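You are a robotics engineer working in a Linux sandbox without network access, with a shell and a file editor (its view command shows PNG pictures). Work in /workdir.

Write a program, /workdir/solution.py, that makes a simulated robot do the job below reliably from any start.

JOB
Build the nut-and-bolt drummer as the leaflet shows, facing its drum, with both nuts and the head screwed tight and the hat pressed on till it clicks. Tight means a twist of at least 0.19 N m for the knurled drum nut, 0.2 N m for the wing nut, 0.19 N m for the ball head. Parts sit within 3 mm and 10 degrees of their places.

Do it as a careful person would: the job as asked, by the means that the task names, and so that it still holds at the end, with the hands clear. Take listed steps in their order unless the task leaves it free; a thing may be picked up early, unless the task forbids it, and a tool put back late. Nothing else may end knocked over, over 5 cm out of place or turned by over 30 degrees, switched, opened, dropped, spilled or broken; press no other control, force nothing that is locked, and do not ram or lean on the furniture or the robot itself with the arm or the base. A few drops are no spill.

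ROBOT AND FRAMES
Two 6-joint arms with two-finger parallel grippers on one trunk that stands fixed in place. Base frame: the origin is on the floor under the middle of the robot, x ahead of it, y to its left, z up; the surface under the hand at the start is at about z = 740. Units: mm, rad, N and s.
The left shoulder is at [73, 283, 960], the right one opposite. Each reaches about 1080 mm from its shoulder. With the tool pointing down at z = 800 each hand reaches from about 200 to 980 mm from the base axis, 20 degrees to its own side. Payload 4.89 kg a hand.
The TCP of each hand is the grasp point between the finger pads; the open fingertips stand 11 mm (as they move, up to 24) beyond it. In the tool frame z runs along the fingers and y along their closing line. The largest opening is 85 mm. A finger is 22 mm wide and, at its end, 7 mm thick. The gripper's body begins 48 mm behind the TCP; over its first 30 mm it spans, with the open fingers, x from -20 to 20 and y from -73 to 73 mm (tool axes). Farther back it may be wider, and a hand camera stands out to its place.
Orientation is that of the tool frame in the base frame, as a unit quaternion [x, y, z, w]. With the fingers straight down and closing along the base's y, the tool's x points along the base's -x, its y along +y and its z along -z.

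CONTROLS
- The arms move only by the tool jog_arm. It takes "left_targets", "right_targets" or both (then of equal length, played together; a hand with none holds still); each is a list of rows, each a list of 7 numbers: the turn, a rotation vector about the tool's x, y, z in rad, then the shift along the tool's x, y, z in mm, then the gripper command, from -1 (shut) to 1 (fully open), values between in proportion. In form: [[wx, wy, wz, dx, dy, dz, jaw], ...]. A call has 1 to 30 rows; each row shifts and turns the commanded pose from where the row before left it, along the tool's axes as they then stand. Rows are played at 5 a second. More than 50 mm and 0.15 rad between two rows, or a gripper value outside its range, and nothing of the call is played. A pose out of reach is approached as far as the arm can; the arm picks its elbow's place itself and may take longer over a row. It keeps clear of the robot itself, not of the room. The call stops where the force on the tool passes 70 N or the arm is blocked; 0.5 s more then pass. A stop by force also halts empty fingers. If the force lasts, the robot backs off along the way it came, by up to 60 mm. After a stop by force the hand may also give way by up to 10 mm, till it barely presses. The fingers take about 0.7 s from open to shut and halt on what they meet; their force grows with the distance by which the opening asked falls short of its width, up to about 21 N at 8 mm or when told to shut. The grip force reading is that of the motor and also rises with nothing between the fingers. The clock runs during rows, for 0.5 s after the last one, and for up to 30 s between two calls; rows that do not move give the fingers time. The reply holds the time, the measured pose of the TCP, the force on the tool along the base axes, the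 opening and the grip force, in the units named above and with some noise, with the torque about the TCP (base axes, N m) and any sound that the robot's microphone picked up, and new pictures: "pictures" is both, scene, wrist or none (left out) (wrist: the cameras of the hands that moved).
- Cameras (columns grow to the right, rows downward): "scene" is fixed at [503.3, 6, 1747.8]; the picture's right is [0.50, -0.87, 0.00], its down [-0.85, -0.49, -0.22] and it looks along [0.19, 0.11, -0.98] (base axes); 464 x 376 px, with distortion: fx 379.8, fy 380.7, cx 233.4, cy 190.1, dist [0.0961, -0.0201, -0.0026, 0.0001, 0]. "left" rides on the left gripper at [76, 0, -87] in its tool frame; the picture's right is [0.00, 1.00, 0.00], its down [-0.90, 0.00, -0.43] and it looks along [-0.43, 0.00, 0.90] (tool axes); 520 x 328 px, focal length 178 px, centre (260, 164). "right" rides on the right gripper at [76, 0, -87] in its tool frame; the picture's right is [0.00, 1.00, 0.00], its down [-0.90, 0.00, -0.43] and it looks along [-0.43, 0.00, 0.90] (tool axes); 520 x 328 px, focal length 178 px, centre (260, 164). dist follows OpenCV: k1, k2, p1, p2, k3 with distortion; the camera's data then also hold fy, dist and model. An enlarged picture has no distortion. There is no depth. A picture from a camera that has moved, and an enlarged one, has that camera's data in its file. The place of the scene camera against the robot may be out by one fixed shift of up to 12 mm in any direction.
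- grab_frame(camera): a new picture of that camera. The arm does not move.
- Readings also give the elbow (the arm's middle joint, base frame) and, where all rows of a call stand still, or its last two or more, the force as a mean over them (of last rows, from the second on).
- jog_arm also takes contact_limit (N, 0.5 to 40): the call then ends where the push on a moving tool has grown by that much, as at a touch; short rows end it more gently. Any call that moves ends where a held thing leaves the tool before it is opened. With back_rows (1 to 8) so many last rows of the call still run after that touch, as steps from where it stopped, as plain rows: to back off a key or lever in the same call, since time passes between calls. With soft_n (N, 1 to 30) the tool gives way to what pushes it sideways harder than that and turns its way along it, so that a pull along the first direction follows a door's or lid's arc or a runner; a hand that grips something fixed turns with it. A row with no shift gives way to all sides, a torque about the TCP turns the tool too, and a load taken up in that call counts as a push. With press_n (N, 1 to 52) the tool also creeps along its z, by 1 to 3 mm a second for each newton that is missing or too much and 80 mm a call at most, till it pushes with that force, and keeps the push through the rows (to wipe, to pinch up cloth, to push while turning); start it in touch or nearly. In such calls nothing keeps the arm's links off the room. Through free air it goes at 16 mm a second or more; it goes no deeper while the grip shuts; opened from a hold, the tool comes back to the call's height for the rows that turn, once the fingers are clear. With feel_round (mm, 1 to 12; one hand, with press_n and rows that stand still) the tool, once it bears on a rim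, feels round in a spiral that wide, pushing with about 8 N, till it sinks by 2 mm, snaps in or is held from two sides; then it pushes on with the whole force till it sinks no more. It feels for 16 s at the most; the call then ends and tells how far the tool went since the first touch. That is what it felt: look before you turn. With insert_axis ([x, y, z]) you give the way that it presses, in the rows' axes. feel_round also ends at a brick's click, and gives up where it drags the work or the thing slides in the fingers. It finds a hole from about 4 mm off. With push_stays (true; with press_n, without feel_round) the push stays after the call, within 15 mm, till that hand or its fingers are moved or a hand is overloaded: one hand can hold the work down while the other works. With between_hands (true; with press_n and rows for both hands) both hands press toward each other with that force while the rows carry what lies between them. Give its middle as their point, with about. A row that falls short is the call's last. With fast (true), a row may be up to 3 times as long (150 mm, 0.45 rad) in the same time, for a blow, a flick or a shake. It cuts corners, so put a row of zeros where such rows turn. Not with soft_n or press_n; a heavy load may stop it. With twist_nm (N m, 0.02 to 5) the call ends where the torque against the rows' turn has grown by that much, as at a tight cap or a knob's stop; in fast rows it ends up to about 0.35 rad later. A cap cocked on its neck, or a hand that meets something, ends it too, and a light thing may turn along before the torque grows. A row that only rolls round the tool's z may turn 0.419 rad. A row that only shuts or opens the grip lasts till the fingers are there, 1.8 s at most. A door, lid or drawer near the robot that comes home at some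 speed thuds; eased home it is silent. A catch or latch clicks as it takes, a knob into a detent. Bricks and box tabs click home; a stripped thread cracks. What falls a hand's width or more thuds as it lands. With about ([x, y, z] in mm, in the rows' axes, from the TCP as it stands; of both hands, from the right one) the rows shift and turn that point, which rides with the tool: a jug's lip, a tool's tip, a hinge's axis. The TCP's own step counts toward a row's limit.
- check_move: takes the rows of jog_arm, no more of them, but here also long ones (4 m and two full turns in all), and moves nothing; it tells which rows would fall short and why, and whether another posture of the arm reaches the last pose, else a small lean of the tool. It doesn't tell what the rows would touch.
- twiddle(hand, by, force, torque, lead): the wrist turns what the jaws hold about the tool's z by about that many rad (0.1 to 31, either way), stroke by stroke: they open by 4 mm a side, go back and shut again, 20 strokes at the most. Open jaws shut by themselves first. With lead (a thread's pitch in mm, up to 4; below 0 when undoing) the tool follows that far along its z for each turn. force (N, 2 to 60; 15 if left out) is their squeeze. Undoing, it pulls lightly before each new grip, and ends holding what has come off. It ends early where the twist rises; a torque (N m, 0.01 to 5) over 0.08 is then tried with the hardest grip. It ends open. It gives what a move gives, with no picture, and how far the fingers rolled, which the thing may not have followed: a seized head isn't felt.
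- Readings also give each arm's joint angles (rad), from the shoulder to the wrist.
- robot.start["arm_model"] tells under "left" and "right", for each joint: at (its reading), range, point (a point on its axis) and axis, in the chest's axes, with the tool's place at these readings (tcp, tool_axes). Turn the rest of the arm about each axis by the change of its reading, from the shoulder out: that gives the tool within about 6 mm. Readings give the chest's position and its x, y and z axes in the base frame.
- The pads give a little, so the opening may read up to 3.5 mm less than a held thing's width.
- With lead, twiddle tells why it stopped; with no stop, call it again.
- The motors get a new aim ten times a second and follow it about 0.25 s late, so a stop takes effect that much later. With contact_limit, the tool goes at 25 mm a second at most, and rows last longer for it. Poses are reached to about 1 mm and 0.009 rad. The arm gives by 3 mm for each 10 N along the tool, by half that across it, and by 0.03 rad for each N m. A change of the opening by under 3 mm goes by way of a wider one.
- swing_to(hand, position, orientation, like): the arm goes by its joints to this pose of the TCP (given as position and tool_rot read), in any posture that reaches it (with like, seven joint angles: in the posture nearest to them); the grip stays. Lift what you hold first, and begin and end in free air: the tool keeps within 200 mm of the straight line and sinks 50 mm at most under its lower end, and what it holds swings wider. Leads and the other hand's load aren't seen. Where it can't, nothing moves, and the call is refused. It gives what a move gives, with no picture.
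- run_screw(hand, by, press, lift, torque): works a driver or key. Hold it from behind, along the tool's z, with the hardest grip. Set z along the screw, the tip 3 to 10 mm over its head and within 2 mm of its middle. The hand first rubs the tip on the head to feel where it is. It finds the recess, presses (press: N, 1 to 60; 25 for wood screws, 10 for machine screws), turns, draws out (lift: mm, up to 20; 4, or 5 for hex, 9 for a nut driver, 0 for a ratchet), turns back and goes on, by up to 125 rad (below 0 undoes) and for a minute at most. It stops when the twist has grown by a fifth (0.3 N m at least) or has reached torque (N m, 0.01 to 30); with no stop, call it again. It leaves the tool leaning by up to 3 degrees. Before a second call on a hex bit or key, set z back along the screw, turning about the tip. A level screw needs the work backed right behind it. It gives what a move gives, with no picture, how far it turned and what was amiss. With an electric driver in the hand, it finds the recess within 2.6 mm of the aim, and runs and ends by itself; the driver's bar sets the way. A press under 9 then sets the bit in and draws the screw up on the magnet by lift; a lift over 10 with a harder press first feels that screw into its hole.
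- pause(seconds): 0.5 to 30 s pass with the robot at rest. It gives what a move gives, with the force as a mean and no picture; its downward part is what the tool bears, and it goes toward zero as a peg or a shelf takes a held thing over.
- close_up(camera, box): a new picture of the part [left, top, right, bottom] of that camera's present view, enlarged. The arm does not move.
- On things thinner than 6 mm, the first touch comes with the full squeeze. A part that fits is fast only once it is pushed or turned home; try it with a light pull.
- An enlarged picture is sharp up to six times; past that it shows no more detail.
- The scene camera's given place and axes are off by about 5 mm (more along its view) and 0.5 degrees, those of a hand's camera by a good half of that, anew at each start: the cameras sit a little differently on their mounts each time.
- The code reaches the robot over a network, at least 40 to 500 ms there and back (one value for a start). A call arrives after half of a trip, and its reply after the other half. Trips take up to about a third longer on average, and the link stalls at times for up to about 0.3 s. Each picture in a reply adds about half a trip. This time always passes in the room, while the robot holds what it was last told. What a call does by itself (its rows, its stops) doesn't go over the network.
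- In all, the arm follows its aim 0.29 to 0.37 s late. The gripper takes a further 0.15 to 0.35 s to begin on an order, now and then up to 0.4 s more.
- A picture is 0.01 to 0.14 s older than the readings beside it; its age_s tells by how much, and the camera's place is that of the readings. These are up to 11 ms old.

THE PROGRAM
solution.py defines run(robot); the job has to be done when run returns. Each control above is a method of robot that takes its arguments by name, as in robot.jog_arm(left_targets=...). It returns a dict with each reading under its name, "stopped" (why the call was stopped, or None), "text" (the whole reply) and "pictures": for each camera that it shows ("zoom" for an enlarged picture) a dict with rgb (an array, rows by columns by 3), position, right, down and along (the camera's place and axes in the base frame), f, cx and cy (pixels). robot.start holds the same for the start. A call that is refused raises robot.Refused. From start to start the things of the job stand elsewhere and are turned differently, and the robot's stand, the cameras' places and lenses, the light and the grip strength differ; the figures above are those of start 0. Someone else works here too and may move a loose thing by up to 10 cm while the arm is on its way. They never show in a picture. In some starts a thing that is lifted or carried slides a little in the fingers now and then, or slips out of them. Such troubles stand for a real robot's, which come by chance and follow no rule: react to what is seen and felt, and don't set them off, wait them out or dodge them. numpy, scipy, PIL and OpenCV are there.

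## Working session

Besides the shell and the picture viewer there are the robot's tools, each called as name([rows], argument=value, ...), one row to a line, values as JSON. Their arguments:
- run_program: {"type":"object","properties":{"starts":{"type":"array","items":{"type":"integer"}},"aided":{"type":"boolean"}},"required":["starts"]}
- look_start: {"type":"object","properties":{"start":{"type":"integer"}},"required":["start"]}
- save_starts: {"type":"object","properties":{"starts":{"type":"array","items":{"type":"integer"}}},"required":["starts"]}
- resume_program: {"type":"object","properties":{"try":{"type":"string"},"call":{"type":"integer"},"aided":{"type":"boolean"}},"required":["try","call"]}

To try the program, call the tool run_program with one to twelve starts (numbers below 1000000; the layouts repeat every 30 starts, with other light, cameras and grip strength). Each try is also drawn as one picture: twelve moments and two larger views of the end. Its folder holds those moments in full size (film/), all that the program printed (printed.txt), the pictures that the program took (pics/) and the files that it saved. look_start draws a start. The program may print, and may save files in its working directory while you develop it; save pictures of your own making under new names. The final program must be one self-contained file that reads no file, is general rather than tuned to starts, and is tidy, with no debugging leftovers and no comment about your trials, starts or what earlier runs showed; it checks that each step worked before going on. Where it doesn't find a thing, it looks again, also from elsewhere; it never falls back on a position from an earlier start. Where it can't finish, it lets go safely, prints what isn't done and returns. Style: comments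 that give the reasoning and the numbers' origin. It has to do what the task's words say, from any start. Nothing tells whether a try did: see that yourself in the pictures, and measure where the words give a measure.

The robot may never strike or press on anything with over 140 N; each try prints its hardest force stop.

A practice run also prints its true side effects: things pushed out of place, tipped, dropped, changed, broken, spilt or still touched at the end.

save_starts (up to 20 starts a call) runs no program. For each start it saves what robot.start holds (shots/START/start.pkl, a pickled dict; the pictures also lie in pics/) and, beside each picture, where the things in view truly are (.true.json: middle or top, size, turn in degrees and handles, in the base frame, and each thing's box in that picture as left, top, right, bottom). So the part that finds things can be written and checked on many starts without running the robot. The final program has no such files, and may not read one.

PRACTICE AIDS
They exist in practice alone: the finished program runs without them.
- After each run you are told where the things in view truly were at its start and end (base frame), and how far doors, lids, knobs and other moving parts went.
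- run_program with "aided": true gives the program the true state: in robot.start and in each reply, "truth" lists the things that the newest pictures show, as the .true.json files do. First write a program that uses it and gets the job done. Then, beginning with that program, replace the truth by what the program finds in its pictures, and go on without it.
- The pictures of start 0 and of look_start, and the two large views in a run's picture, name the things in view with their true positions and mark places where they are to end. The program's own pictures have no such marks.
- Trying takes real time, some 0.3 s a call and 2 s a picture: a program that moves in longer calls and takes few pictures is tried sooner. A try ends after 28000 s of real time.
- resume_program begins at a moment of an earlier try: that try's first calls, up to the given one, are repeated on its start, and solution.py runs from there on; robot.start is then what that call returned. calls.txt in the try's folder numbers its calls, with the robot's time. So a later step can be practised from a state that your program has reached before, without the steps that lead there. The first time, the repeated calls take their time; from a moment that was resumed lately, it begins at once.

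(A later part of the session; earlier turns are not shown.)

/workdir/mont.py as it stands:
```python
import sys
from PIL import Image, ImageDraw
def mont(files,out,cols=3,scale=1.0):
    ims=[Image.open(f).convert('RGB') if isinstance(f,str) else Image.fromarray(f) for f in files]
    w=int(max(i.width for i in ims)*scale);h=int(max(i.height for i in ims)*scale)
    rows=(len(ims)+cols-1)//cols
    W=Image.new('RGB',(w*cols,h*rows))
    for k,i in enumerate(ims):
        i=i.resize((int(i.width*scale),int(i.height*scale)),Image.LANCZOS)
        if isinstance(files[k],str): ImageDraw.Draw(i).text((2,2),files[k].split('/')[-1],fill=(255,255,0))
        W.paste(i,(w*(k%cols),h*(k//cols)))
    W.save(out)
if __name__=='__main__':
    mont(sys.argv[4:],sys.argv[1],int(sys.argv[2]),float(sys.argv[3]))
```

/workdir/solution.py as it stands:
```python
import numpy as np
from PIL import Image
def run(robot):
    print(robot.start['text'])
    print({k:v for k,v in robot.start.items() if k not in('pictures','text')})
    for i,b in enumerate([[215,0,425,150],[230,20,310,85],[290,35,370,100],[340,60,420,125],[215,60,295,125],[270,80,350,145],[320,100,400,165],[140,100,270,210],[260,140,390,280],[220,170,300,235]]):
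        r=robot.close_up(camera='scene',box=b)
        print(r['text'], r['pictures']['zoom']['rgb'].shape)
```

View /tmp/a.png

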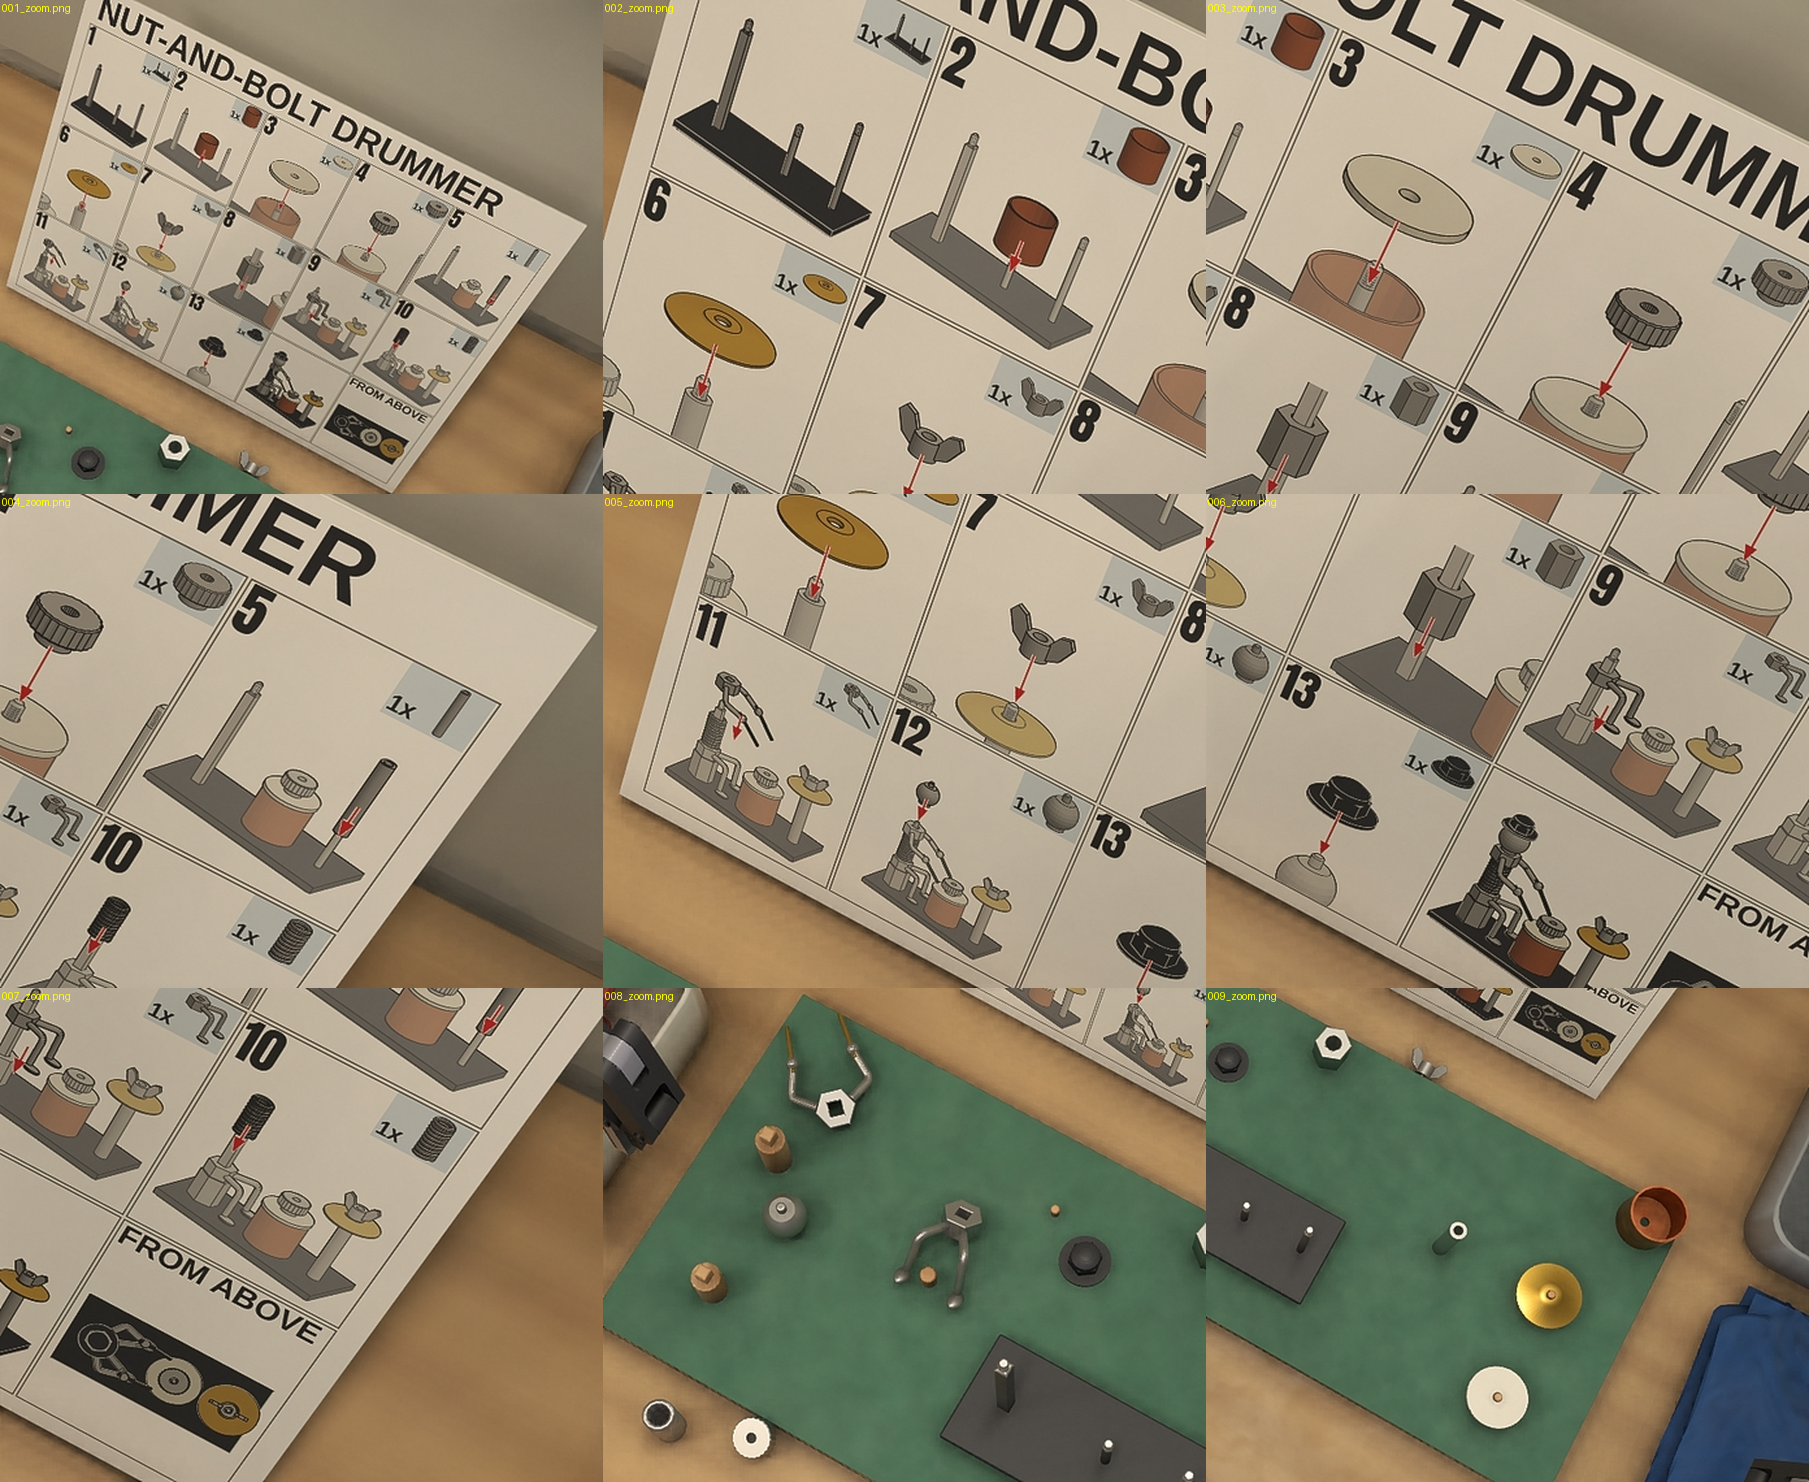

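```bash
cd /workdir; python3 - <<'E'
import json,pickle
T={}
for i in range(10):
    d={}
    for c in ('scene','left','right'):
        for t in json.load(open(f'shots/{i}/pics/000_{c}.true.json'))['things']:
            d[t['name']]=t
    for k,t in d.items(): T.setdefault(k,[]).append((i,t))
for k,v in T.items():
    if 'shirt' in k: continue
    print(k,v[0][1].get('size'), [x for x in v[0][1] if x not in('name','centre','size','yaw','tilt','foot_top_z','box')])
    for i,t in v: print('  ',i,t['centre'],t.get('yaw'),t.get('tilt'),t.get('foot_top_z'), t.get('size') if t.get('size')!=v[0][1].get('size') else '')
for i in range(10):
    s=pickle.load(open(f'shots/{i}/start.pkl','rb'))
    print(i,s['left_position'],s['right_position'],s['chest position'],s['chest axes'][0],s['pictures']['scene']['position'],s['pictures']['scene']['f'],s['pictures']['left']['f'],s['pictures']['right']['f'],s['pictures']['left']['position']-s['left_position'],s['pictures']['left']['along'],list(s['pictures']['left'].keys())[7:])
E
```

```text
copper drum [42.0, 42.0, 36.0] []
   0 [843.0, -194.0, 769.0] -140.0 0 [751.0, 787.0] 
   1 [534.0, 101.0, 758.0] 36.0 0 [740.0, 776.0] 
   2 [788.0, -205.0, 769.0] 98.0 0 [751.0, 787.0] 
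   3 [754.0, 53.0, 769.0] 59.0 0 [751.0, 787.0] 
   4 [629.0, 51.0, 758.0] -151.0 0 [740.0, 776.0] 
   5 [599.0, -143.0, 764.0] -30.0 19 [738.0, 790.0] 
   6 [807.0, 4.0, 769.0] 136.0 0 [751.0, 787.0] 
   7 [690.0, -75.0, 769.0] 101.0 0 [751.0, 787.0] 
   8 [632.0, -152.0, 769.0] -117.0 0 [751.0, 787.0] 
   9 [550.0, -25.0, 764.0] 5.0 19 [739.0, 788.0] 
drum skin [44.0, 44.0, 3.0] []
   0 [670.0, -155.0, 764.0] -90.0 0 [763.0, 766.0] 
   1 [620.0, -155.0, 764.0] -90.0 0 [763.0, 766.0] 
   2 [620.0, -305.0, 764.0] -90.0 0 [763.0, 766.0] 
   3 [620.0, -305.0, 764.0] -90.0 0 [763.0, 766.0] 
   4 [720.0, -105.0, 764.0] -90.0 0 [763.0, 766.0] 
   5 [670.0, -255.0, 764.0] -90.0 0 [763.0, 766.0] 
   6 [670.0, -205.0, 764.0] -90.0 0 [763.0, 766.0] 
   7 [520.0, -155.0, 764.0] -90.0 0 [763.0, 766.0] 
   8 [670.0, -255.0, 764.0] -90.0 0 [763.0, 766.0] 
   9 [620.0, -255.0, 764.0] -90.0 0 [763.0, 766.0] 
cymbal tube [12.0, 12.0, 70.0] []
   0 [750.0, -70.0, 786.0] -90.0 0 [751.0, 821.0] 
   1 [700.0, -70.0, 786.0] -90.0 0 [751.0, 821.0] 
   2 [700.0, -220.0, 786.0] -90.0 0 [751.0, 821.0] 
   3 [700.0, -220.0, 786.0] -90.0 0 [751.0, 821.0] 
   4 [800.0, -20.0, 786.0] -90.0 0 [751.0, 821.0] 
   5 [750.0, -170.0, 786.0] -90.0 0 [751.0, 821.0] 
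   6 [750.0, -120.0, 786.0] -90.0 0 [751.0, 821.0] 
   7 [600.0, -70.0, 786.0] -90.0 0 [751.0, 821.0] 
   8 [750.0, -170.0, 786.0] -90.0 0 [751.0, 821.0] 
   9 [700.0, -170.0, 786.0] -90.0 0 [751.0, 821.0] 
cymbal [48.0, 48.0, 5.0] []
   0 [755.0, -155.0, 765.0] -90.0 0 [763.0, 768.0] 
   1 [705.0, -155.0, 765.0] -90.0 0 [763.0, 768.0] 
   2 [705.0, -305.0, 765.0] -90.0 0 [763.0, 768.0] 
   3 [705.0, -305.0, 765.0] -90.0 0 [763.0, 768.0] 
   4 [805.0, -105.0, 765.0] -90.0 0 [763.0, 768.0] 
   5 [755.0, -255.0, 765.0] -90.0 0 [763.0, 768.0] 
   6 [755.0, -205.0, 765.0] -90.0 0 [763.0, 768.0] 
   7 [605.0, -155.0, 765.0] -90.0 0 [763.0, 768.0] 
   8 [755.0, -255.0, 765.0] -90.0 0 [763.0, 768.0] 
   9 [705.0, -255.0, 765.0] -90.0 0 [763.0, 768.0] 
long stool nut [24.0, 28.0, 28.0] []
   0 [842.0, 74.0, 765.0] 140.0 0 [751.0, 779.0] 
   1 [662.0, 360.0, 765.0] 131.0 0 [751.0, 779.0] 
   2 [526.0, -103.0, 754.0] 72.0 0 [740.0, 768.0] 
   3 [573.0, -17.0, 765.0] -117.0 0 [751.0, 779.0] 
   4 [629.0, 370.0, 754.0] -178.0 0 [740.0, 768.0] 
   5 [793.0, 123.0, 765.0] 168.0 0 [751.0, 779.0] 
   6 [841.0, 292.0, 765.0] 19.0 0 [751.0, 779.0] 
   7 [492.0, 312.0, 765.0] -36.0 0 [751.0, 779.0] 
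   8 [802.0, 49.0, 765.0] 36.0 0 [751.0, 779.0] 
   9 [761.0, -35.0, 765.0] -66.0 0 [751.0, 779.0] 
leg piece [54.0, 45.0, 38.0] []
   0 [759.0, 214.0, 759.0] -176.0 33 [729.0, 790.0] 
   1 [740.0, -1.0, 759.0] -60.0 33 [729.0, 790.0] 
   2 [535.0, -19.0, 750.0] -19.0 37 [716.0, 784.0] 
   3 [623.0, 116.0, 759.0] 165.0 33 [729.0, 790.0] 
   4 [885.0, 308.0, 759.0] -7.0 33 [729.0, 790.0] 
   5 [848.0, 196.0, 759.0] 128.0 33 [729.0, 790.0] 
   6 [595.0, 10.0, 753.0] 162.0 19 [726.0, 780.0] 
   7 [442.0, 149.0, 751.0] 87.0 41 [715.0, 788.0] 
   8 [598.0, 198.0, 752.0] -85.0 42 [714.0, 789.0] 
   9 [752.0, -93.0, 759.0] -98.0 33 [729.0, 790.0] 
body spring [20.0, 20.0, 38.0] []
   0 [586.0, 304.0, 759.0] -59.0 0 [740.0, 778.0] 
   1 [582.0, 184.0, 770.0] -31.0 0 [751.0, 789.0] 
   2 [777.0, 93.0, 770.0] -12.0 0 [751.0, 789.0] 
   3 [824.0, -25.0, 759.0] 10.0 0 [740.0, 778.0] 
   4 [821.0, 221.0, 770.0] 125.0 0 [751.0, 789.0] 
   5 [701.0, 153.0, 770.0] 142.0 0 [751.0, 789.0] 
   6 [739.0, 268.0, 770.0] 124.0 0 [751.0, 789.0] 
   7 [696.0, 178.0, 770.0] -168.0 0 [751.0, 789.0] 
   8 [724.0, 294.0, 759.0] -167.0 0 [740.0, 778.0] 
   9 [533.0, 233.0, 759.0] -5.0 0 [740.0, 778.0] 
arm piece [68.0, 57.0, 43.0] []
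   0 [823.0, 338.0, 757.0] 45.0 25 [723.0, 790.0] 
   1 [793.0, 284.0, 756.0] 69.0 24 [720.0, 792.0] 
   2 [779.0, 196.0, 757.0] 160.0 25 [723.0, 790.0] 
   3 [751.0, 184.0, 757.0] -45.0 25 [723.0, 790.0] 
   4 [606.0, 150.0, 746.0] -136.0 25 [712.0, 779.0] 
   5 [760.0, 213.0, 775.0] -90.0 4 [751.0, 798.0] 
   6 [571.0, 171.0, 746.0] 176.0 25 [712.0, 779.0] 
   7 [579.0, 253.0, 757.0] 75.0 25 [723.0, 790.0] 
   8 [812.0, 209.0, 757.0] -164.0 25 [723.0, 790.0] 
   9 [796.0, 224.0, 754.0] -13.0 20 [720.0, 787.0] 
knurled drum nut [25.0, 24.0, 14.0] []
   0 [605.0, 255.0, 749.0] -126.0 20 [737.0, 761.0] 
   1 [532.0, 167.0, 747.0] -106.0 0 [740.0, 754.0] 
   2 [530.0, -255.0, 747.0] -121.0 0 [740.0, 754.0] 
   3 [795.0, 113.0, 758.0] -178.0 0 [751.0, 765.0] 
   4 [812.0, 82.0, 758.0] -143.0 0 [751.0, 765.0] 
   5 [605.0, 109.0, 752.0] -92.0 90 [740.0, 764.0] 
   6 [659.0, 172.0, 758.0] 169.0 0 [751.0, 765.0] 
   7 [698.0, -195.0, 758.0] 2.0 0 [751.0, 765.0] 
   8 [603.0, -20.0, 747.0] -76.0 0 [740.0, 754.0] 
   9 [682.0, -313.0, 758.0] 174.0 0 [751.0, 765.0] 
wing nut [33.0, 13.0, 18.0] []
   0 [873.0, 5.0, 746.0] -90.0 90 [735.0, 757.0] 
   1 [760.0, 211.0, 760.0] 179.0 0 [751.0, 769.0] 
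   2 [719.0, -137.0, 760.0] -104.0 0 [751.0, 769.0] 
   3 [767.0, -30.0, 760.0] 23.0 0 [751.0, 769.0] 
   4 [925.0, -102.0, 749.0] 95.0 0 [740.0, 758.0] 
   5 [818.0, 46.0, 760.0] -99.0 0 [751.0, 769.0] 
   6 [831.0, 182.0, 760.0] -20.0 0 [751.0, 769.0] 
   7 [625.0, 10.0, 760.0] -112.0 0 [751.0, 769.0] 
   8 [600.0, -306.0, 746.0] 103.0 90 [735.0, 757.0] 
   9 [760.0, -274.0, 760.0] -38.0 0 [751.0, 769.0] 
ball head [27.0, 27.0, 32.0] []
   0 [728.0, 308.0, 767.0] 51.0 0 [751.0, 782.0] 
   1 [781.0, 140.0, 767.0] -132.0 0 [751.0, 782.0] 
   2 [642.0, 115.0, 767.0] -132.0 0 [751.0, 782.0] 
   3 [634.0, 218.0, 767.0] -57.0 0 [751.0, 782.0] 
   4 [883.0, 387.0, 767.0] 57.0 0 [751.0, 782.0] 
   5 [622.0, 178.0, 767.0] 152.0 0 [751.0, 782.0] 
   6 [889.0, -60.0, 752.0] 111.0 130 [727.0, 777.0] 
   7 [683.0, 350.0, 767.0] 174.0 0 [751.0, 782.0] 
   8 [629.0, 51.0, 767.0] -92.0 0 [751.0, 782.0] 
   9 [538.0, 62.0, 756.0] -64.0 0 [740.0, 771.0] 
hat [32.0, 32.0, 14.0] []
   0 [797.0, 139.0, 758.0] -144.0 0 [751.0, 765.0] 
   1 [806.0, 83.0, 758.0] 45.0 0 [751.0, 765.0] 
   2 [555.0, 74.0, 753.0] 52.0 25 [737.0, 769.0] 
   3 [818.0, -260.0, 756.0] -100.0 40 [738.0, 773.0] 
   4 [760.0, 244.0, 758.0] 12.0 0 [751.0, 765.0] 
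   5 [618.0, -62.0, 758.0] 170.0 0 [751.0, 766.0] 
   6 [860.0, -147.0, 758.0] 70.0 0 [751.0, 765.0] 
   7 [663.0, -144.0, 758.0] 78.0 0 [751.0, 765.0] 
   8 [830.0, -148.0, 758.0] -103.0 0 [751.0, 765.0] 
   9 [583.0, -178.0, 758.0] -155.0 0 [751.0, 765.0] 
white basket [290.0, 220.0, 60.0] []
   0 [725.0, 565.0, 770.0] -90.0 0 [740.0, 800.0] 
   2 [675.0, 415.0, 770.0] -90.0 0 [740.0, 800.0] 
drummer base [160.0, 72.0, 106.0] []
   1 [645.0, 80.0, 804.0] -90.0 0 [751.0, 857.0] 
   2 [645.0, -70.0, 804.0] -90.0 0 [751.0, 857.0] 
   3 [645.0, -70.0, 804.0] -90.0 0 [751.0, 857.0] 
   4 [745.0, 130.0, 804.0] -90.0 0 [751.0, 857.0] 
   5 [695.0, -20.0, 804.0] -90.0 0 [751.0, 857.0] 
   6 [695.0, 30.0, 804.0] -90.0 0 [751.0, 857.0] 
   7 [545.0, 80.0, 804.0] -90.0 0 [751.0, 857.0] 
   8 [695.0, -20.0, 804.0] -90.0 0 [751.0, 857.0] 
   9 [645.0, -20.0, 804.0] -90.0 0 [751.0, 857.0] 
green work mat [600.0, 245.0, 55.0] []
   2 [690.0, -70.0, 767.0] -90.0 0 [740.0, 795.0] 
   3 [690.0, -70.0, 767.0] -90.0 0 [740.0, 795.0] 
   4 [790.0, 130.0, 767.0] -90.0 0 [740.0, 795.0] 
   5 [740.0, -20.0, 767.0] -90.0 0 [740.0, 795.0] 
   6 [740.0, 30.0, 767.0] -90.0 0 [740.0, 795.0] 
   7 [590.0, 80.0, 767.0] -90.0 0 [740.0, 795.0] 
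   8 [740.0, -20.0, 767.0] -90.0 0 [740.0, 795.0] 
   9 [690.0, -20.0, 767.0] -90.0 0 [740.0, 795.0] 
0 [662.6, 340.5, 1067.0] [635.3, -286.9, 1070.8] [0.2, -0.1, 960.0] [1.0, 0.0004, 0.0] [ 503.3    6.  1747.8] 379.8 178.1 178.1 [-76.9   0.3  88. ] [ 4.295e-01 -5.000e-04 -9.031e-01] ['age_s', 'rgb']
1 [599.0, 320.0, 997.1] [668.0, -174.7, 1023.6] [-0.1, 0.2, 960.2] [1.0, 0.0, 0.0] [ 210.5 -259.5 1535.4] 483.1 178.1 178.1 [-76.7  -0.3  87.9] [ 4.311e-01 -1.000e-04 -9.023e-01] ['age_s', 'rgb']
2 [533.4, 172.3, 1096.4] [496.7, -259.5, 1085.6] [0.1, -0.1, 959.9] [1.0, 0.0, 0.0] [ 337.4 -652.7 1358.1] 463.8 178.1 178.1 [-76.1  -0.3  87.8] [ 4.293e-01  1.000e-04 -9.032e-01] ['age_s', 'rgb']
3 [548.9, 112.6, 1006.8] [627.0, -407.3, 1035.0] [0.1, 0.1, 960.1] [1.0, 0.0, 0.0] [ 491.6 -119.7 1709.7] 449.1 178.1 178.1 [-76.2   0.3  87.9] [ 4.312e-01 -8.000e-04 -9.023e-01] ['age_s', 'rgb']
4 [595.0, 319.7, 1076.1] [523.2, -201.3, 992.7] [-0.1, -0.1, 960.0] [1.0, 0.0, 0.0] [ 467.   733.6 1440.3] 405.8 178.1 178.1 [-76.3   0.4  87.5] [ 0.4311 -0.0011 -0.9024] ['age_s', 'rgb']
5 [536.6, 162.1, 1066.6] [521.7, -204.6, 1087.6] [-0.2, -0.0, 960.1] [1.0, 0.0, 0.0] [ 283.9  893.6 1580.3] 498.1 178.1 178.1 [-76.4   0.6  87.9] [ 4.314e-01 -9.000e-04 -9.022e-01] ['age_s', 'rgb']
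6 [513.9, 223.4, 1076.0] [614.5, -217.8, 1058.7] [-0.1, 0.2, 959.9] [1.0, 0.0, 0.0] [ 469.2  432.9 1562.5] 466.7 178.1 178.1 [-76.4  -0.2  87.8] [ 0.431   0.001  -0.9023] ['age_s', 'rgb']
7 [571.9, 195.8, 1015.4] [511.4, -229.4, 1035.2] [-0.0, -0.0, 960.1] [1.0, 0.0, 0.0] [  78.3  539.5 1401.3] 498.1 178.1 178.1 [-76.6   0.4  88.1] [ 4.314e-01  8.000e-04 -9.021e-01] ['age_s', 'rgb']
8 [545.1, 130.3, 1093.3] [503.4, -246.3, 1091.3] [0.0, 0.1, 960.1] [1.0, 0.0, 0.0] [ 167.9  867.8 1569. ] 498.1 178.1 178.1 [-76.1   0.2  87.8] [ 0.4299 -0.001  -0.9029] ['age_s', 'rgb']
9 [623.2, 147.0, 1076.0] [549.6, -365.8, 1048.5] [0.1, 0.0, 959.9] [1.0, 0.0, 0.0] [  92.5  518.  1348.4] 496.8 178.1 178.1 [-76.4   0.3  87.7] [ 4.304e-01  3.000e-04 -9.027e-01] ['age_s', 'rgb']
```

```bash
mkdir -p /workdir/dev; cd /workdir; cat > dev/lib0.py <<'E'
import numpy as np, time, pickle, os
from scipy.spatial.transform import Rotation as Rot
DOWN=np.diag([-1.,1,-1])
def Rz(a): return Rot.from_rotvec([0,0,a]).as_matrix()
def Rv(v): return Rot.from_rotvec(v).as_matrix()
class Hand:
    def __init__(s,robot,side):
        s.r=robot;s.side=side;s.jaw=1.;s.note(robot.start)
    def note(s,r):
        s.last=r;s.p=np.array(r[s.side+'_position'],float);s.R=Rot.from_quat(r[s.side+'_tool_rot']).as_matrix();return r
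    def jog(s,rows,**k):
        return s.note(s.r.jog_arm(**{s.side+'_targets':[[float(x) for x in r] for r in rows]},**k))
    def go(s,p,R=None,step=40,**k):
        R=s.R if R is None else R
        p=np.array(p,float)
        w=Rot.from_matrix(s.R.T@R).as_rotvec();d=p-s.p
        n=int(max(1,np.ceil(np.linalg.norm(d)/step),np.ceil(np.linalg.norm(w)/0.14)))
        rows=[];Q=s.R
        for i in range(n):
            rows.append([*(w/n),*(Q.T@d/n),s.jaw]);Q=Q@Rv(w/n)
        t=time.time()
        for i in range(0,n,30): r=s.jog(rows[i:i+30],**k)
        print('go',s.side,n,'err',(s.p-p).round(2),Rot.from_matrix(s.R@R.T).as_rotvec().round(4),r['stopped'],'t',r['time'],'real %.1f'%(time.time()-t))
        return r
    def zoom(s,P,size):
        c=s.p+s.R@[76,0,-87];ax=s.R@np.array([[0,1,0],[-.903,0,-.43],[-.43,0,.903]]).T
        q=ax.T@(np.array(P)-c);u=260+178*q[0]/q[2];v=164+178*q[1]/q[2]
        h=max(178*size/q[2]/2,328/12);w=h*520/328
        u=np.clip(u,w,520-w);v=np.clip(v,h,328-h)
        t=time.time()
        r=s.r.close_up(camera=s.side,box=[float(u-w),float(v-h),float(u+w),float(v+h)])
        print('zoom',r['text'],'real %.1f'%(time.time()-t))
        return r['pictures']['zoom']
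E
cat dev/lib0.py > solution.py; cat >> solution.py <<'E'
def run(robot):
    print(os.getcwd(),os.listdir('.'),os.cpu_count())
    L=Hand(robot,'left');Rr=Hand(robot,'right')
    T={t['name']:t for t in robot.start['truth']}
    first=True
    for name,size in [('leg piece',80),('arm piece',90),('ball head',50),('hat',50),('knurled drum nut',45),('body spring',60),('long stool nut',50),('wing nut',45)]:
        P=np.array(T[name]['centre'])
        r=L.go(P+[0,0,130],DOWN)
        r=L.go(P+[-20,0,70],DOWN,pictures='wrist' if first else 'none')
        if first: print(r['text']); print({k:v for k,v in r['pictures']['left'].items() if k!='rgb'}, list(r.keys()))
        z=L.zoom(P,size)
        if first: print({k:v for k,v in z.items() if k!='rgb'})
        first=False
        r=L.go(P+[0,0,150],DOWN)
    L.go([600,250,950],DOWN)
    for name,size in [('copper drum',70),('cymbal',60),('drum skin',60),('cymbal tube',90)]:
        P=np.array(T[name]['centre'])
        r=Rr.go(P+[0,0,130],DOWN)
        r=Rr.go(P+[-20,0,70],DOWN)
        z=Rr.zoom(P,size)
        r=Rr.go(P+[0,0,150],DOWN)
    Rr.go([600,-150,1000],DOWN)
    Rr.go([600,-100,1000],Rv([1.2,0,0])@Rz(1.57)@DOWN,pictures='both')
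    Rr.zoom([600,250,1050],350)
E
```

```text
(no output)
```

run_program(starts=[0], aided=true)

```text
start 0: the program ran to its end; ended at 64 s after 52 calls; force stops 0; side effects: none; picture: runs/003_start0/film.png
truly, at the start (base frame, mm): copper drum middle [843.0, -194.0, 769.0], turned -140.0 degrees; drum skin middle [670.0, -155.0, 764.0], turned -90.0 degrees; cymbal tube middle [750.0, -70.0, 786.0], turned -90.0 degrees; cymbal middle [755.0, -155.0, 765.0], turned -90.0 degrees; long stool nut middle [842.0, 74.0, 765.0], turned 140.0 degrees; leg piece middle [759.0, 214.0, 759.0], turned -176.0 degrees; body spring middle [586.0, 304.0, 759.0], turned -59.0 degrees; arm piece middle [823.0, 338.0, 757.0], turned 45.0 degrees; knurled drum nut middle [605.0, 255.0, 749.0], turned -126.0 degrees; wing nut middle [873.0, 5.0, 746.0], turned -90.0 degrees; ball head middle [728.0, 308.0, 767.0], turned 51.0 degrees; hat middle [797.0, 139.0, 758.0], turned -144.0 degrees; folded blue t-shirt middle [720.0, -378.0, 771.0], turned -89.0 degrees; folded blue t-shirt middle [728.0, -373.0, 750.0], turned -91.0 degrees; red t-shirt middle [737.0, 547.0, 779.0], its own corners (two of the hem, then the upper outer ends) [[763.0, 487.0, 745.0], [716.0, 537.0, 745.0], [749.0, 654.0, 745.0], [777.0, 571.0, 745.0]], the middle of its top edge [756.0, 563.0, 823.0], 17% lying open; white basket middle [725.0, 565.0, 770.0], turned -90.0 degrees
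truly, at the end (base frame, mm): copper drum middle [843.0, -194.0, 769.0], turned -140.0 degrees; drum skin middle [670.0, -155.0, 764.0], turned -90.0 degrees; cymbal tube middle [750.0, -70.0, 786.0], turned -90.0 degrees; cymbal middle [755.0, -155.0, 765.0], turned -90.0 degrees; long stool nut middle [842.0, 74.0, 765.0], turned 140.0 degrees; leg piece middle [759.0, 214.0, 759.0], turned -176.0 degrees; body spring middle [586.0, 304.0, 759.0], turned -59.0 degrees; arm piece middle [823.0, 338.0, 757.0], turned 45.0 degrees; knurled drum nut middle [605.0, 255.0, 749.0], turned -126.0 degrees; wing nut middle [873.0, 5.0, 746.0], turned -90.0 degrees; ball head middle [728.0, 308.0, 767.0], turned 51.0 degrees; hat middle [797.0, 139.0, 758.0], turned -144.0 degrees; drummer base middle [695.0, 80.0, 804.0], turned -90.0 degrees; green work mat middle [740.0, 80.0, 767.0], turned -90.0 degrees; red t-shirt middle [737.0, 547.0, 779.0], its own corners (two of the hem, then the upper outer ends) [[763.0, 487.0, 745.0], [716.0, 537.0, 745.0], [749.0, 654.0, 745.0], [777.0, 571.0, 745.0]], the middle of its top edge [756.0, 563.0, 823.0], 17% lying open; folded blue t-shirt middle [720.0, -378.0, 771.0], turned -89.0 degrees
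 18.0 real 1.9
go left 6 err [ 0.7 -0.3 -2.3] [-0.004 -0.008 -0.002] None t 20.0 real 3.0
go left 2 err [2.2 0.  1.1] [ 0.002  0.008 -0.002] None t 21.1 real 1.3
zoom 6.00 times; it has an f, cx and cy of its own real 0.8
go left 3 err [-1.8  1.7 -0.7] [ 0.002  0.    -0.002] None t 22.7 real 1.5
go left 2 err [ 0.7 -1.4 -1.7] [-0.004 -0.004  0.   ] None t 23.9 real 1.3
go left 2 err [-0.8  0.5  0.3] [-0.004 -0.004  0.   ] None t 25.0 real 2.1
zoom 5.63 times; it has an f, cx and cy of its own real 0.8
go left 3 err [ 0.7 -1.1 -0.9] [0.004 0.002 0.   ] None t 26.6 real 1.3
go left 9 err [2.7 2.7 0.5] [0.    0.004 0.   ] None t 30.0 real 3.0
go left 2 err [-1.1 -3.1 -0.4] [0.    0.004 0.   ] None t 32.0 real 2.4
zoom 5.99 times; it has an f, cx and cy of its own real 0.8
go left 3 err [-0.3  0.9 -1.8] [ 0.004 -0.006  0.   ] None t 33.5 real 1.3
go left 3 err [-0.9  0.   0.6] [-0.006 -0.002  0.002] None t 35.0 real 1.5
go left 2 err [1.3 1.2 1.1] [0.    0.002 0.002] None t 36.2 real 1.9
zoom 5.99 times; it has an f, cx and cy of its own real 1.0
go left 3 err [-3.9  0.3 -7.4] [ 0.    -0.002  0.002] None t 38.1 real 1.5
go left 10 err [-0.2  1.6 -1.4] [-0.002  0.     0.002] None t 41.1 real 3.3
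go right 8 err [-0.5  2.2 -0.4] [-0.002  0.002  0.002] None t 43.5 real 2.9
go right 2 err [ 0.   0.2 -0.4] [0. 0. 0.] None t 44.6 real 1.4
zoom 4.81 times; it has an f, cx and cy of its own real 1.0
go right 3 err [ 1.2 -1.   0.6] [0. 0. 0.] None t 46.2 real 1.5
go right 3 err [-0.1 -1.3  0.5] [-0.002 -0.002  0.   ] None t 47.6 real 2.1
go right 2 err [ 0.4 -0.7  0.3] [0. 0. 0.] None t 48.7 real 1.2
zoom 5.62 times; it has an f, cx and cy of its own real 0.8
go right 3 err [-0.4  0.2 -1.1] [0. 0. 0.] None t 50.3 real 1.4
go right 3 err [-0.6 -0.2  1.1] [ 0.    -0.004  0.   ] None t 51.7 real 1.4
go right 2 err [-0.3  0.3 -0.1] [0. 0. 0.] None t 52.8 real 1.8
zoom 5.62 times; it has an f, cx and cy of its own real 0.7
go right 3 err [ 0.3  0.1 -0.7] [0. 0. 0.] None t 54.4 real 1.5
go right 3 err [ 0.8 -0.3  1.4] [0.004 0.008 0.   ] None t 55.8 real 1.4
go right 2 err [-0.3 -0.2 -0.6] [ 0.002 -0.004  0.002] None t 56.9 real 1.3
zoom 3.74 times; it has an f, cx and cy of its own real 1.2
go right 3 err [-1.1 -1.1  0.2] [-0.002  0.    -0.008] None t 58.5 real 1.5
go right 5 err [ 1.6 -0.1 -1.7] [ 0.    -0.002  0.   ] None t 60.3 real 1.7
go right 14 err [0.4 0.5 1. ] [ 0.0015 -0.0035  0.0018] None t 63.8 real 4.9
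zoom 2.44 times; it has an f, cx and cy of its own real 0.8
```

```bash
cd /workdir; d=$(ls -d runs/* | tail -1); cat $d/printed.txt | cut -c1-900; ls $d/pics/*.png | wc -l
```

```text
/workdir/runs/003_start0 ['.link', 'solution.py', 'printed.txt', 'pics'] 2
go left 6 err [0.1 1.1 2.2] [0.002 0.002 0.   ] None t 1.9 real 2.0
go left 2 err [-0.4 -0.1 -0.7] [0.    0.    0.002] None t 3.0 real 1.8
time: 3.0
left_position: [738.6, 213.9, 828.3]
left_tool_rot: [-0.001, 1.0, 0.0, 0.0]
left_wrist_force: [-1.1, -0.1, -0.3]
left_wrist_torque: [0.01, -0.01, -0.05]
left_opening: 85.3
left_finger_force: 0.0
left_joint angles: [0.105, 0.689, 0.0, 1.47, 2.159, 1.571, 0.106]
left_elbow: [330.1, 385.8, 1288.9]
right_position: [635.1, -286.9, 1070.9]
right_tool_rot: [0.0, 1.0, 0.0, 0.0]
right_wrist_force: [0.0, -0.1, 0.7]
right_wrist_torque: [-0.04, 0.05, 0.03]
right_opening: 85.4
right_finger_force: 0.0
right_joint angles: [-0.002, 0.209, 0.0, 1.524, 1.731, 1.571, -0.002]
right_elbow: [147.9, -410.7, 1377.2]
left joints allow a turn about the tool's z of: [3.142, -2.967]
chest position: [0.1, -0.1, 960.0]
chest axes: [[1.0, 0.0, 0.0002], [0.0, 1.0, 0.0], [-0.0002, 0.0, 1.0]]
{'position': array([661.8, 213.5, 916.2]), 'right': array([-7.e-04,  1.e+00, -9.e-04]), 'down': array([0.903 , 0.001 , 0.4296]), 'along': array([ 4.296e-01, -5.000e-04, -9.030e-01]), 'f': 178.1, 'cx': 260.0, 'cy': 164.0, 'age_s': 0.137} ['stopped', 'text', 'time', 'left_position', 'left_tool_rot', 'left_wrist_force', 'left_wrist_torque', 'left_opening', 'left_finger_force', 'left_joint angles', 'left_elbow', 'right_position', 'right_tool_rot', 'right_wrist_force', 'right_wrist_torque', 'right_opening', 'right_finger_force', 'right_joint angles', 'right_elbow', "left joints allow a turn about the tool's z of", 'chest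 position', 'chest axes', 'truth', 'pictures']
zoom 4.20 times; it has an f, cx and cy of its own real 0.7
{'position': array([661.9, 213.5, 916.2]), 'right': array([-6.e-04,  1.e+00, -1.e-03]), 'down': array([0.9031, 0.001 , 0.4294]), 'along': array([ 4.294e-01, -6.000e-04, -9.031e-01]), 'f': 748.5, 'cx': 259.8, 'cy': 82.9, 'age_s': 0.132}
go left 3 err [-1.7 -2.6  0.1] [0. 0. 0.] None t 4.7 real 1.4
go left 4 err [ 0.   1.4 -0.4] [-0.002  0.002  0.   ] None t 6.2 real 2.0
go left 2 err [ 0.6  0.  -1.7] [ 0.    -0.002  0.   ] None t 7.4 real 2.1
zoom 3.71 times; it has an f, cx and cy of its own real 0.7
go left 3 err [ 1.1 -0.2  0.1] [0. 0. 0.] None t 9.0 real 1.5
go left 3 err [-1.2 -0.7  0.9] [ 0.    -0.002  0.002] None t 10.5 real 1.6
go left 2 err [ 0.7 -0.1 -0.2] [0.    0.    0.002] None t 11.8 real 1.5
zoom 5.99 times; it has an f, cx and cy of its own real 1.2
go left 3 err [ 1.2  0.4 -1.4] [ 0.     0.002 -0.008] None t 13.4 real 1.5
go left 5 err [ 1.3 -0.7 -0.4] [-0.004  0.     0.002] None t 15.3 real 2.2
go left 2 err [-0.3 -0.2  0.6] [0.004 0.004 0.002] None t 16.4 real 1.4
zoom 5.99 times; it has an f, cx and cy of its own real 1.0
go left 3 err [-2.6  2.   2.6] [ 0.002 -0.002  0.002] None t 18.0 real 1.9
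go left 6 err [ 0.7 -0.3 -2.3] [-0.004 -0.008 -0.002] None t 20.0 real 3.0
go left 2 err [2.2 0.  1.1] [ 0.002  0.008 -0.002] None t 21.1 real 1.3
zoom 6.00 times; it has an f, cx and cy of its own real 0.8
go left 3 err [-1.8  1.7 -0.7] [ 0.002  0.    -0.002] None t 22.7 real 1.5
go left 2 err [ 0.7 -1.4 -1.7] [-0.004 -0.004  0.   ] None t 23.9 real 1.3
go left 2 err [-0.8  0.5  0.3] [-0.004 -0.004  0.   ] None t 25.0 real 2.1
zoom 5.63 times; it has an f, cx and cy of its own real 0.8
go left 3 err [ 0.7 -1.1 -0.9] [0.004 0.002 0.   ] None t 26.6 real 1.3
go left 9 err [2.7 2.7 0.5] [0.    0.004 0.   ] None t 30.0 real 3.0
go left 2 err [-1.1 -3.1 -0.4] [0.    0.004 0.   ] None t 32.0 real 2.4
zoom 5.99 times; it has an f, cx and cy of its own real 0.8
go left 3 err [-0.3  0.9 -1.8] [ 0.004 -0.006  0.   ] None t 33.5 real 1.3
go left 3 err [-0.9  0.   0.6] [-0.006 -0.002  0.002] None t 35.0 real 1.5
go left 2 err [1.3 1.2 1.1] [0.    0.002 0.002] None t 36.2 real 1.9
zoom 5.99 times; it has an f, cx and cy of its own real 1.0
go left 3 err [-3.9  0.3 -7.4] [ 0.    -0.002  0.002] None t 38.1 real 1.5
go left 10 err [-0.2  1.6 -1.4] [-0.002  0.     0.002] None t 41.1 real 3.3
go right 8 err [-0.5  2.2 -0.4] [-0.002  0.002  0.002] None t 43.5 real 2.9
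go right 2 err [ 0.   0.2 -0.4] [0. 0. 0.] None t 44.6 real 1.4
zoom 4.81 times; it has an f, cx and cy of its own real 1.0
go right 3 err [ 1.2 -1.   0.6] [0. 0. 0.] None t 46.2 real 1.5
go right 3 err [-0.1 -1.3  0.5] [-0.002 -0.002  0.   ] None t 47.6 real 2.1
go right 2 err [ 0.4 -0.7  0.3] [0. 0. 0.] None t 48.7 real 1.2
zoom 5.62 times; it has an f, cx and cy of its own real 0.8
go right 3 err [-0.4  0.2 -1.1] [0. 0. 0.] None t 50.3 real 1.4
go right 3 err [-0.6 -0.2  1.1] [ 0.    -0.004  0.   ] None t 51.7 real 1.4
go right 2 err [-0.3  0.3 -0.1] [0. 0. 0.] None t 52.8 real 1.8
zoom 5.62 times; it has an f, cx and cy of its own real 0.7
go right 3 err [ 0.3  0.1 -0.7] [0. 0. 0.] None t 54.4 real 1.5
go right 3 err [ 0.8 -0.3  1.4] [0.004 0.008 0.   ] None t 55.8 real 1.4
go right 2 err [-0.3 -0.2 -0.6] [ 0.002 -0.004  0.002] None t 56.9 real 1.3
zoom 3.74 times; it has an f, cx and cy of its own real 1.2
go right 3 err [-1.1 -1.1  0.2] [-0.002  0.    -0.008] None t 58.5 real 1.5
go right 5 err [ 1.6 -0.1 -1.7] [ 0.    -0.002  0.   ] None t 60.3 real 1.7
go right 14 err [0.4 0.5 1. ] [ 0.0015 -0.0035  0.0018] None t 63.8 real 4.9
zoom 2.44 times; it has an f, cx and cy of its own real 0.8
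19
```

```bash
cd /workdir; d=$(ls -d runs/* | tail -1); python3 mont.py /tmp/a.png 3 1.2 $(ls $d/pics/*.png | tail -16 | head -15); python3 mont.py /tmp/b.png 3 1.2 $d/pics/*.png_ 2>/dev/null; ls $d/pics/*.png | tail -4; python3 -c "
from PIL import Image;import glob
for f in glob.glob('$d/film/*')[:2]+['$d/film.png']: print(Image.open(f).size)"
```

```text
runs/003_start0/pics/058_zoom.png
runs/003_start0/pics/061_right.png
runs/003_start0/pics/061_scene.png
runs/003_start0/pics/062_zoom.png
(640, 400)
(640, 400)
(1280, 1000)
```

View /tmp/a.png

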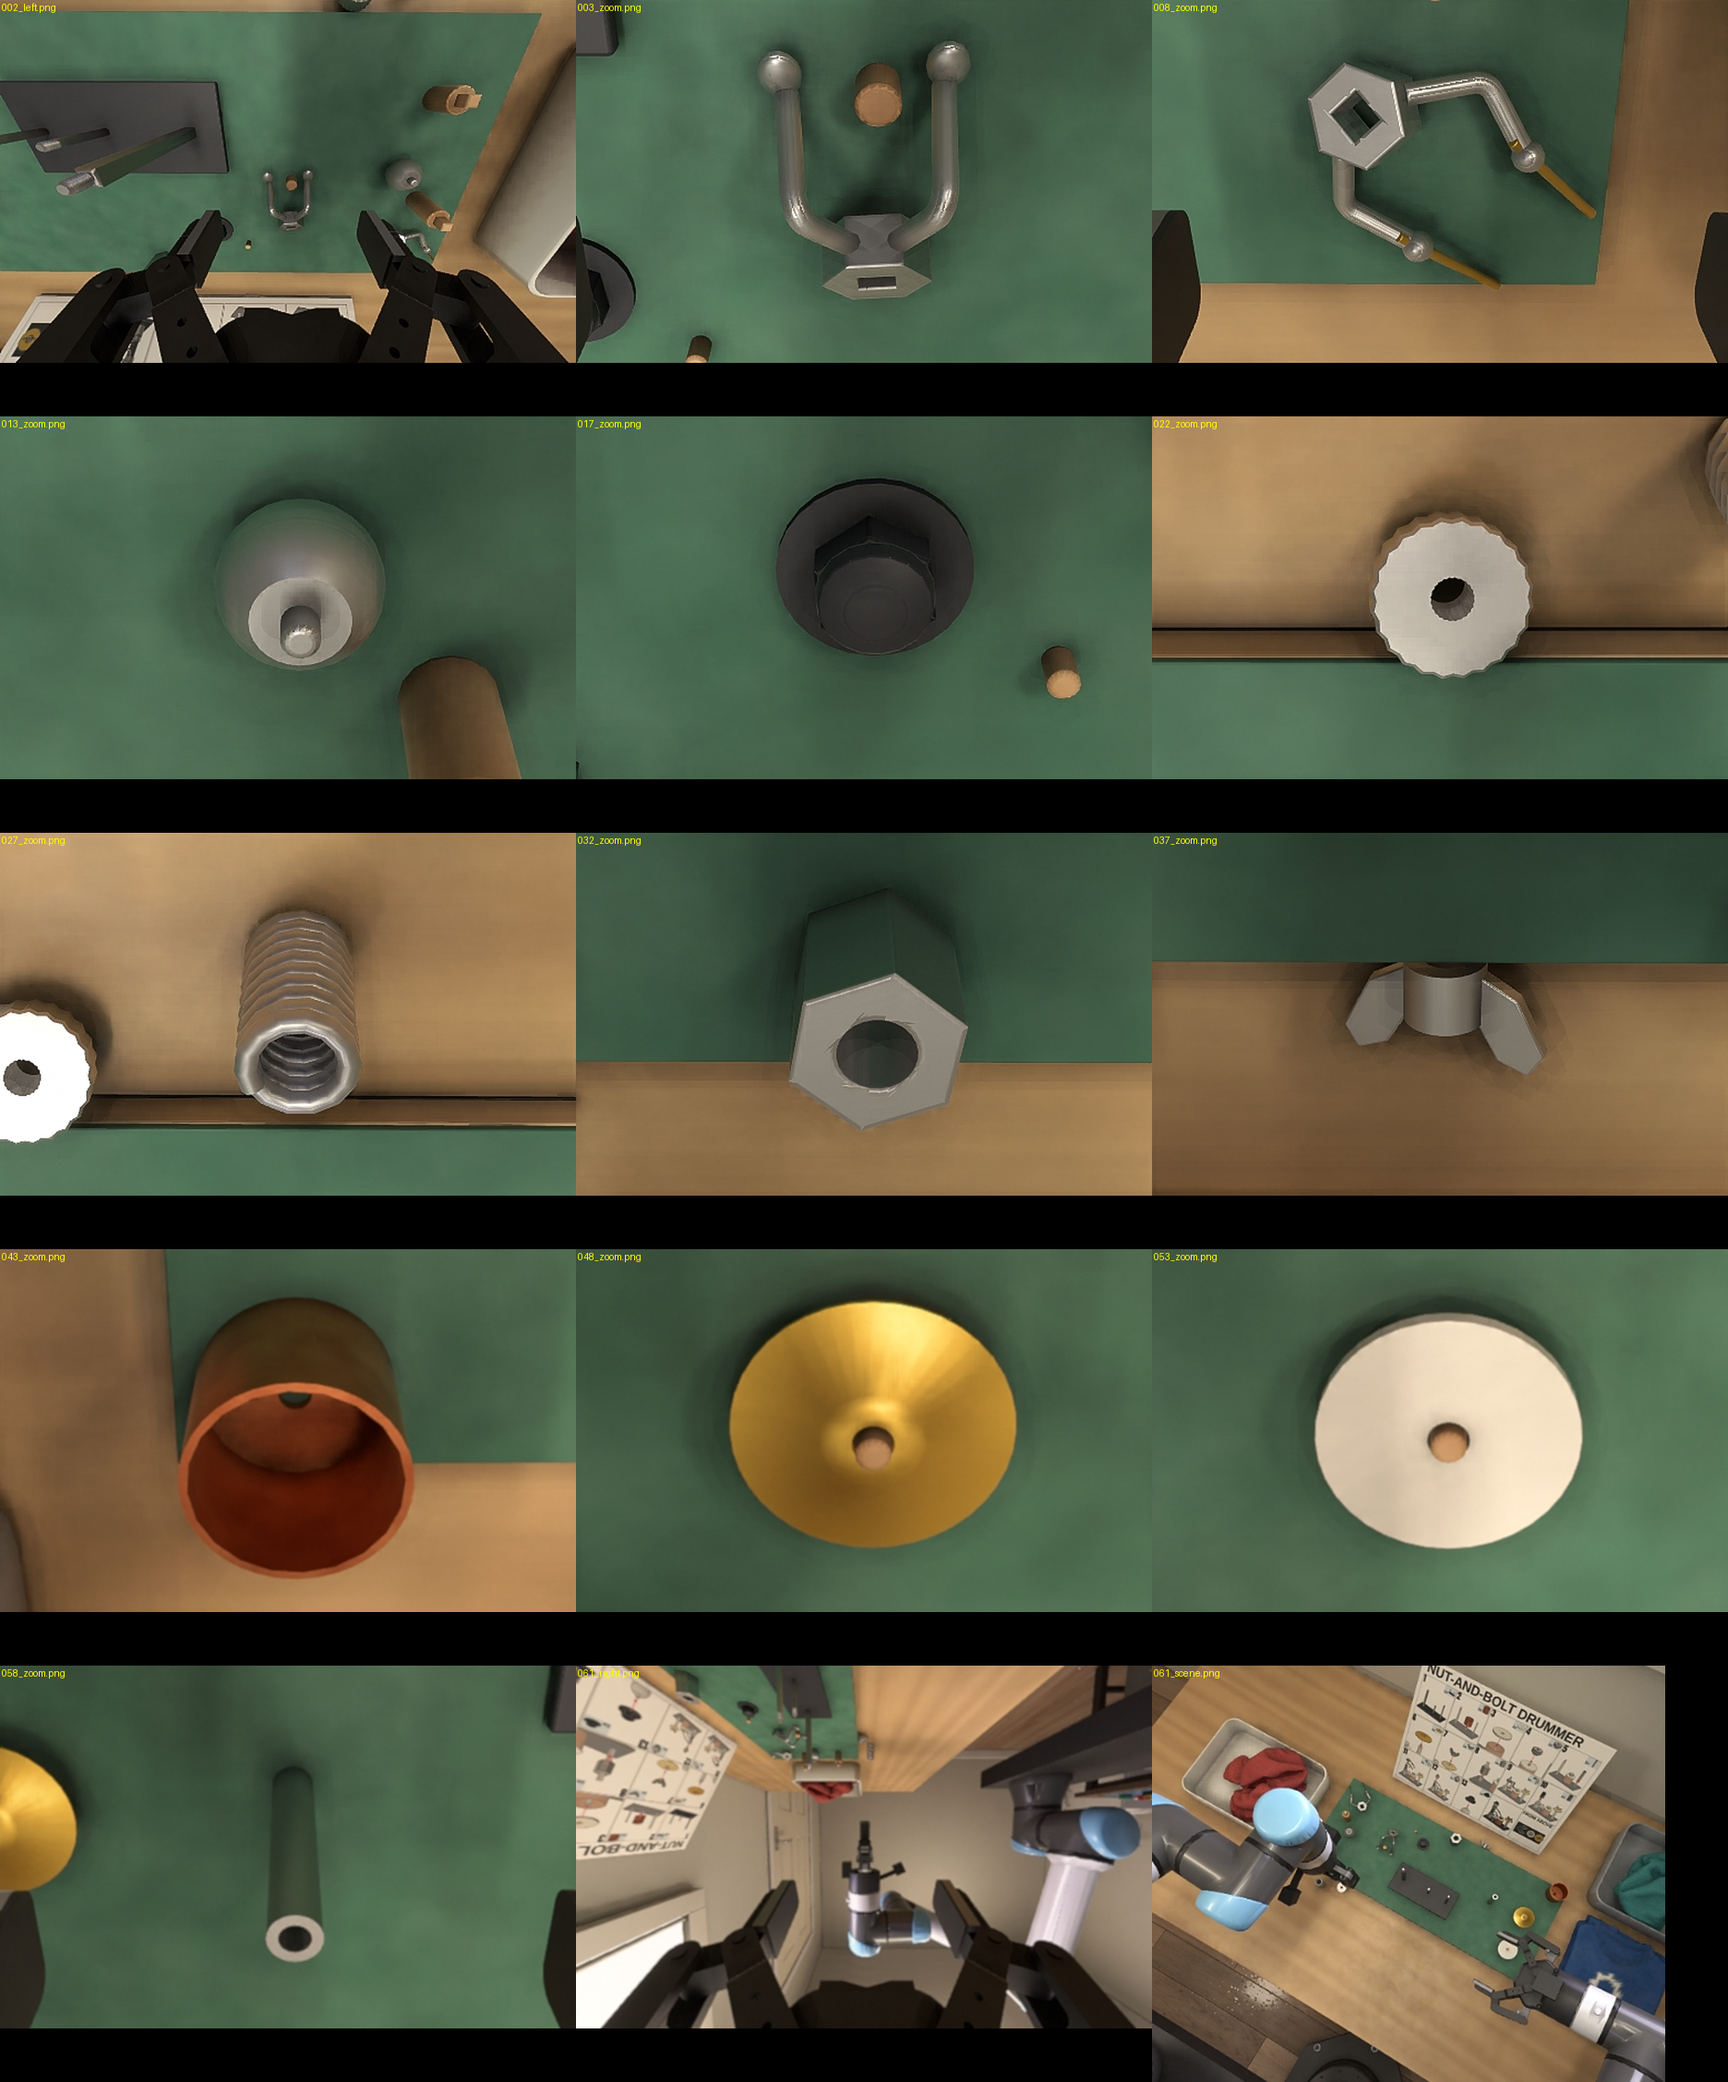

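View /workdir/runs/003_start0/film.png

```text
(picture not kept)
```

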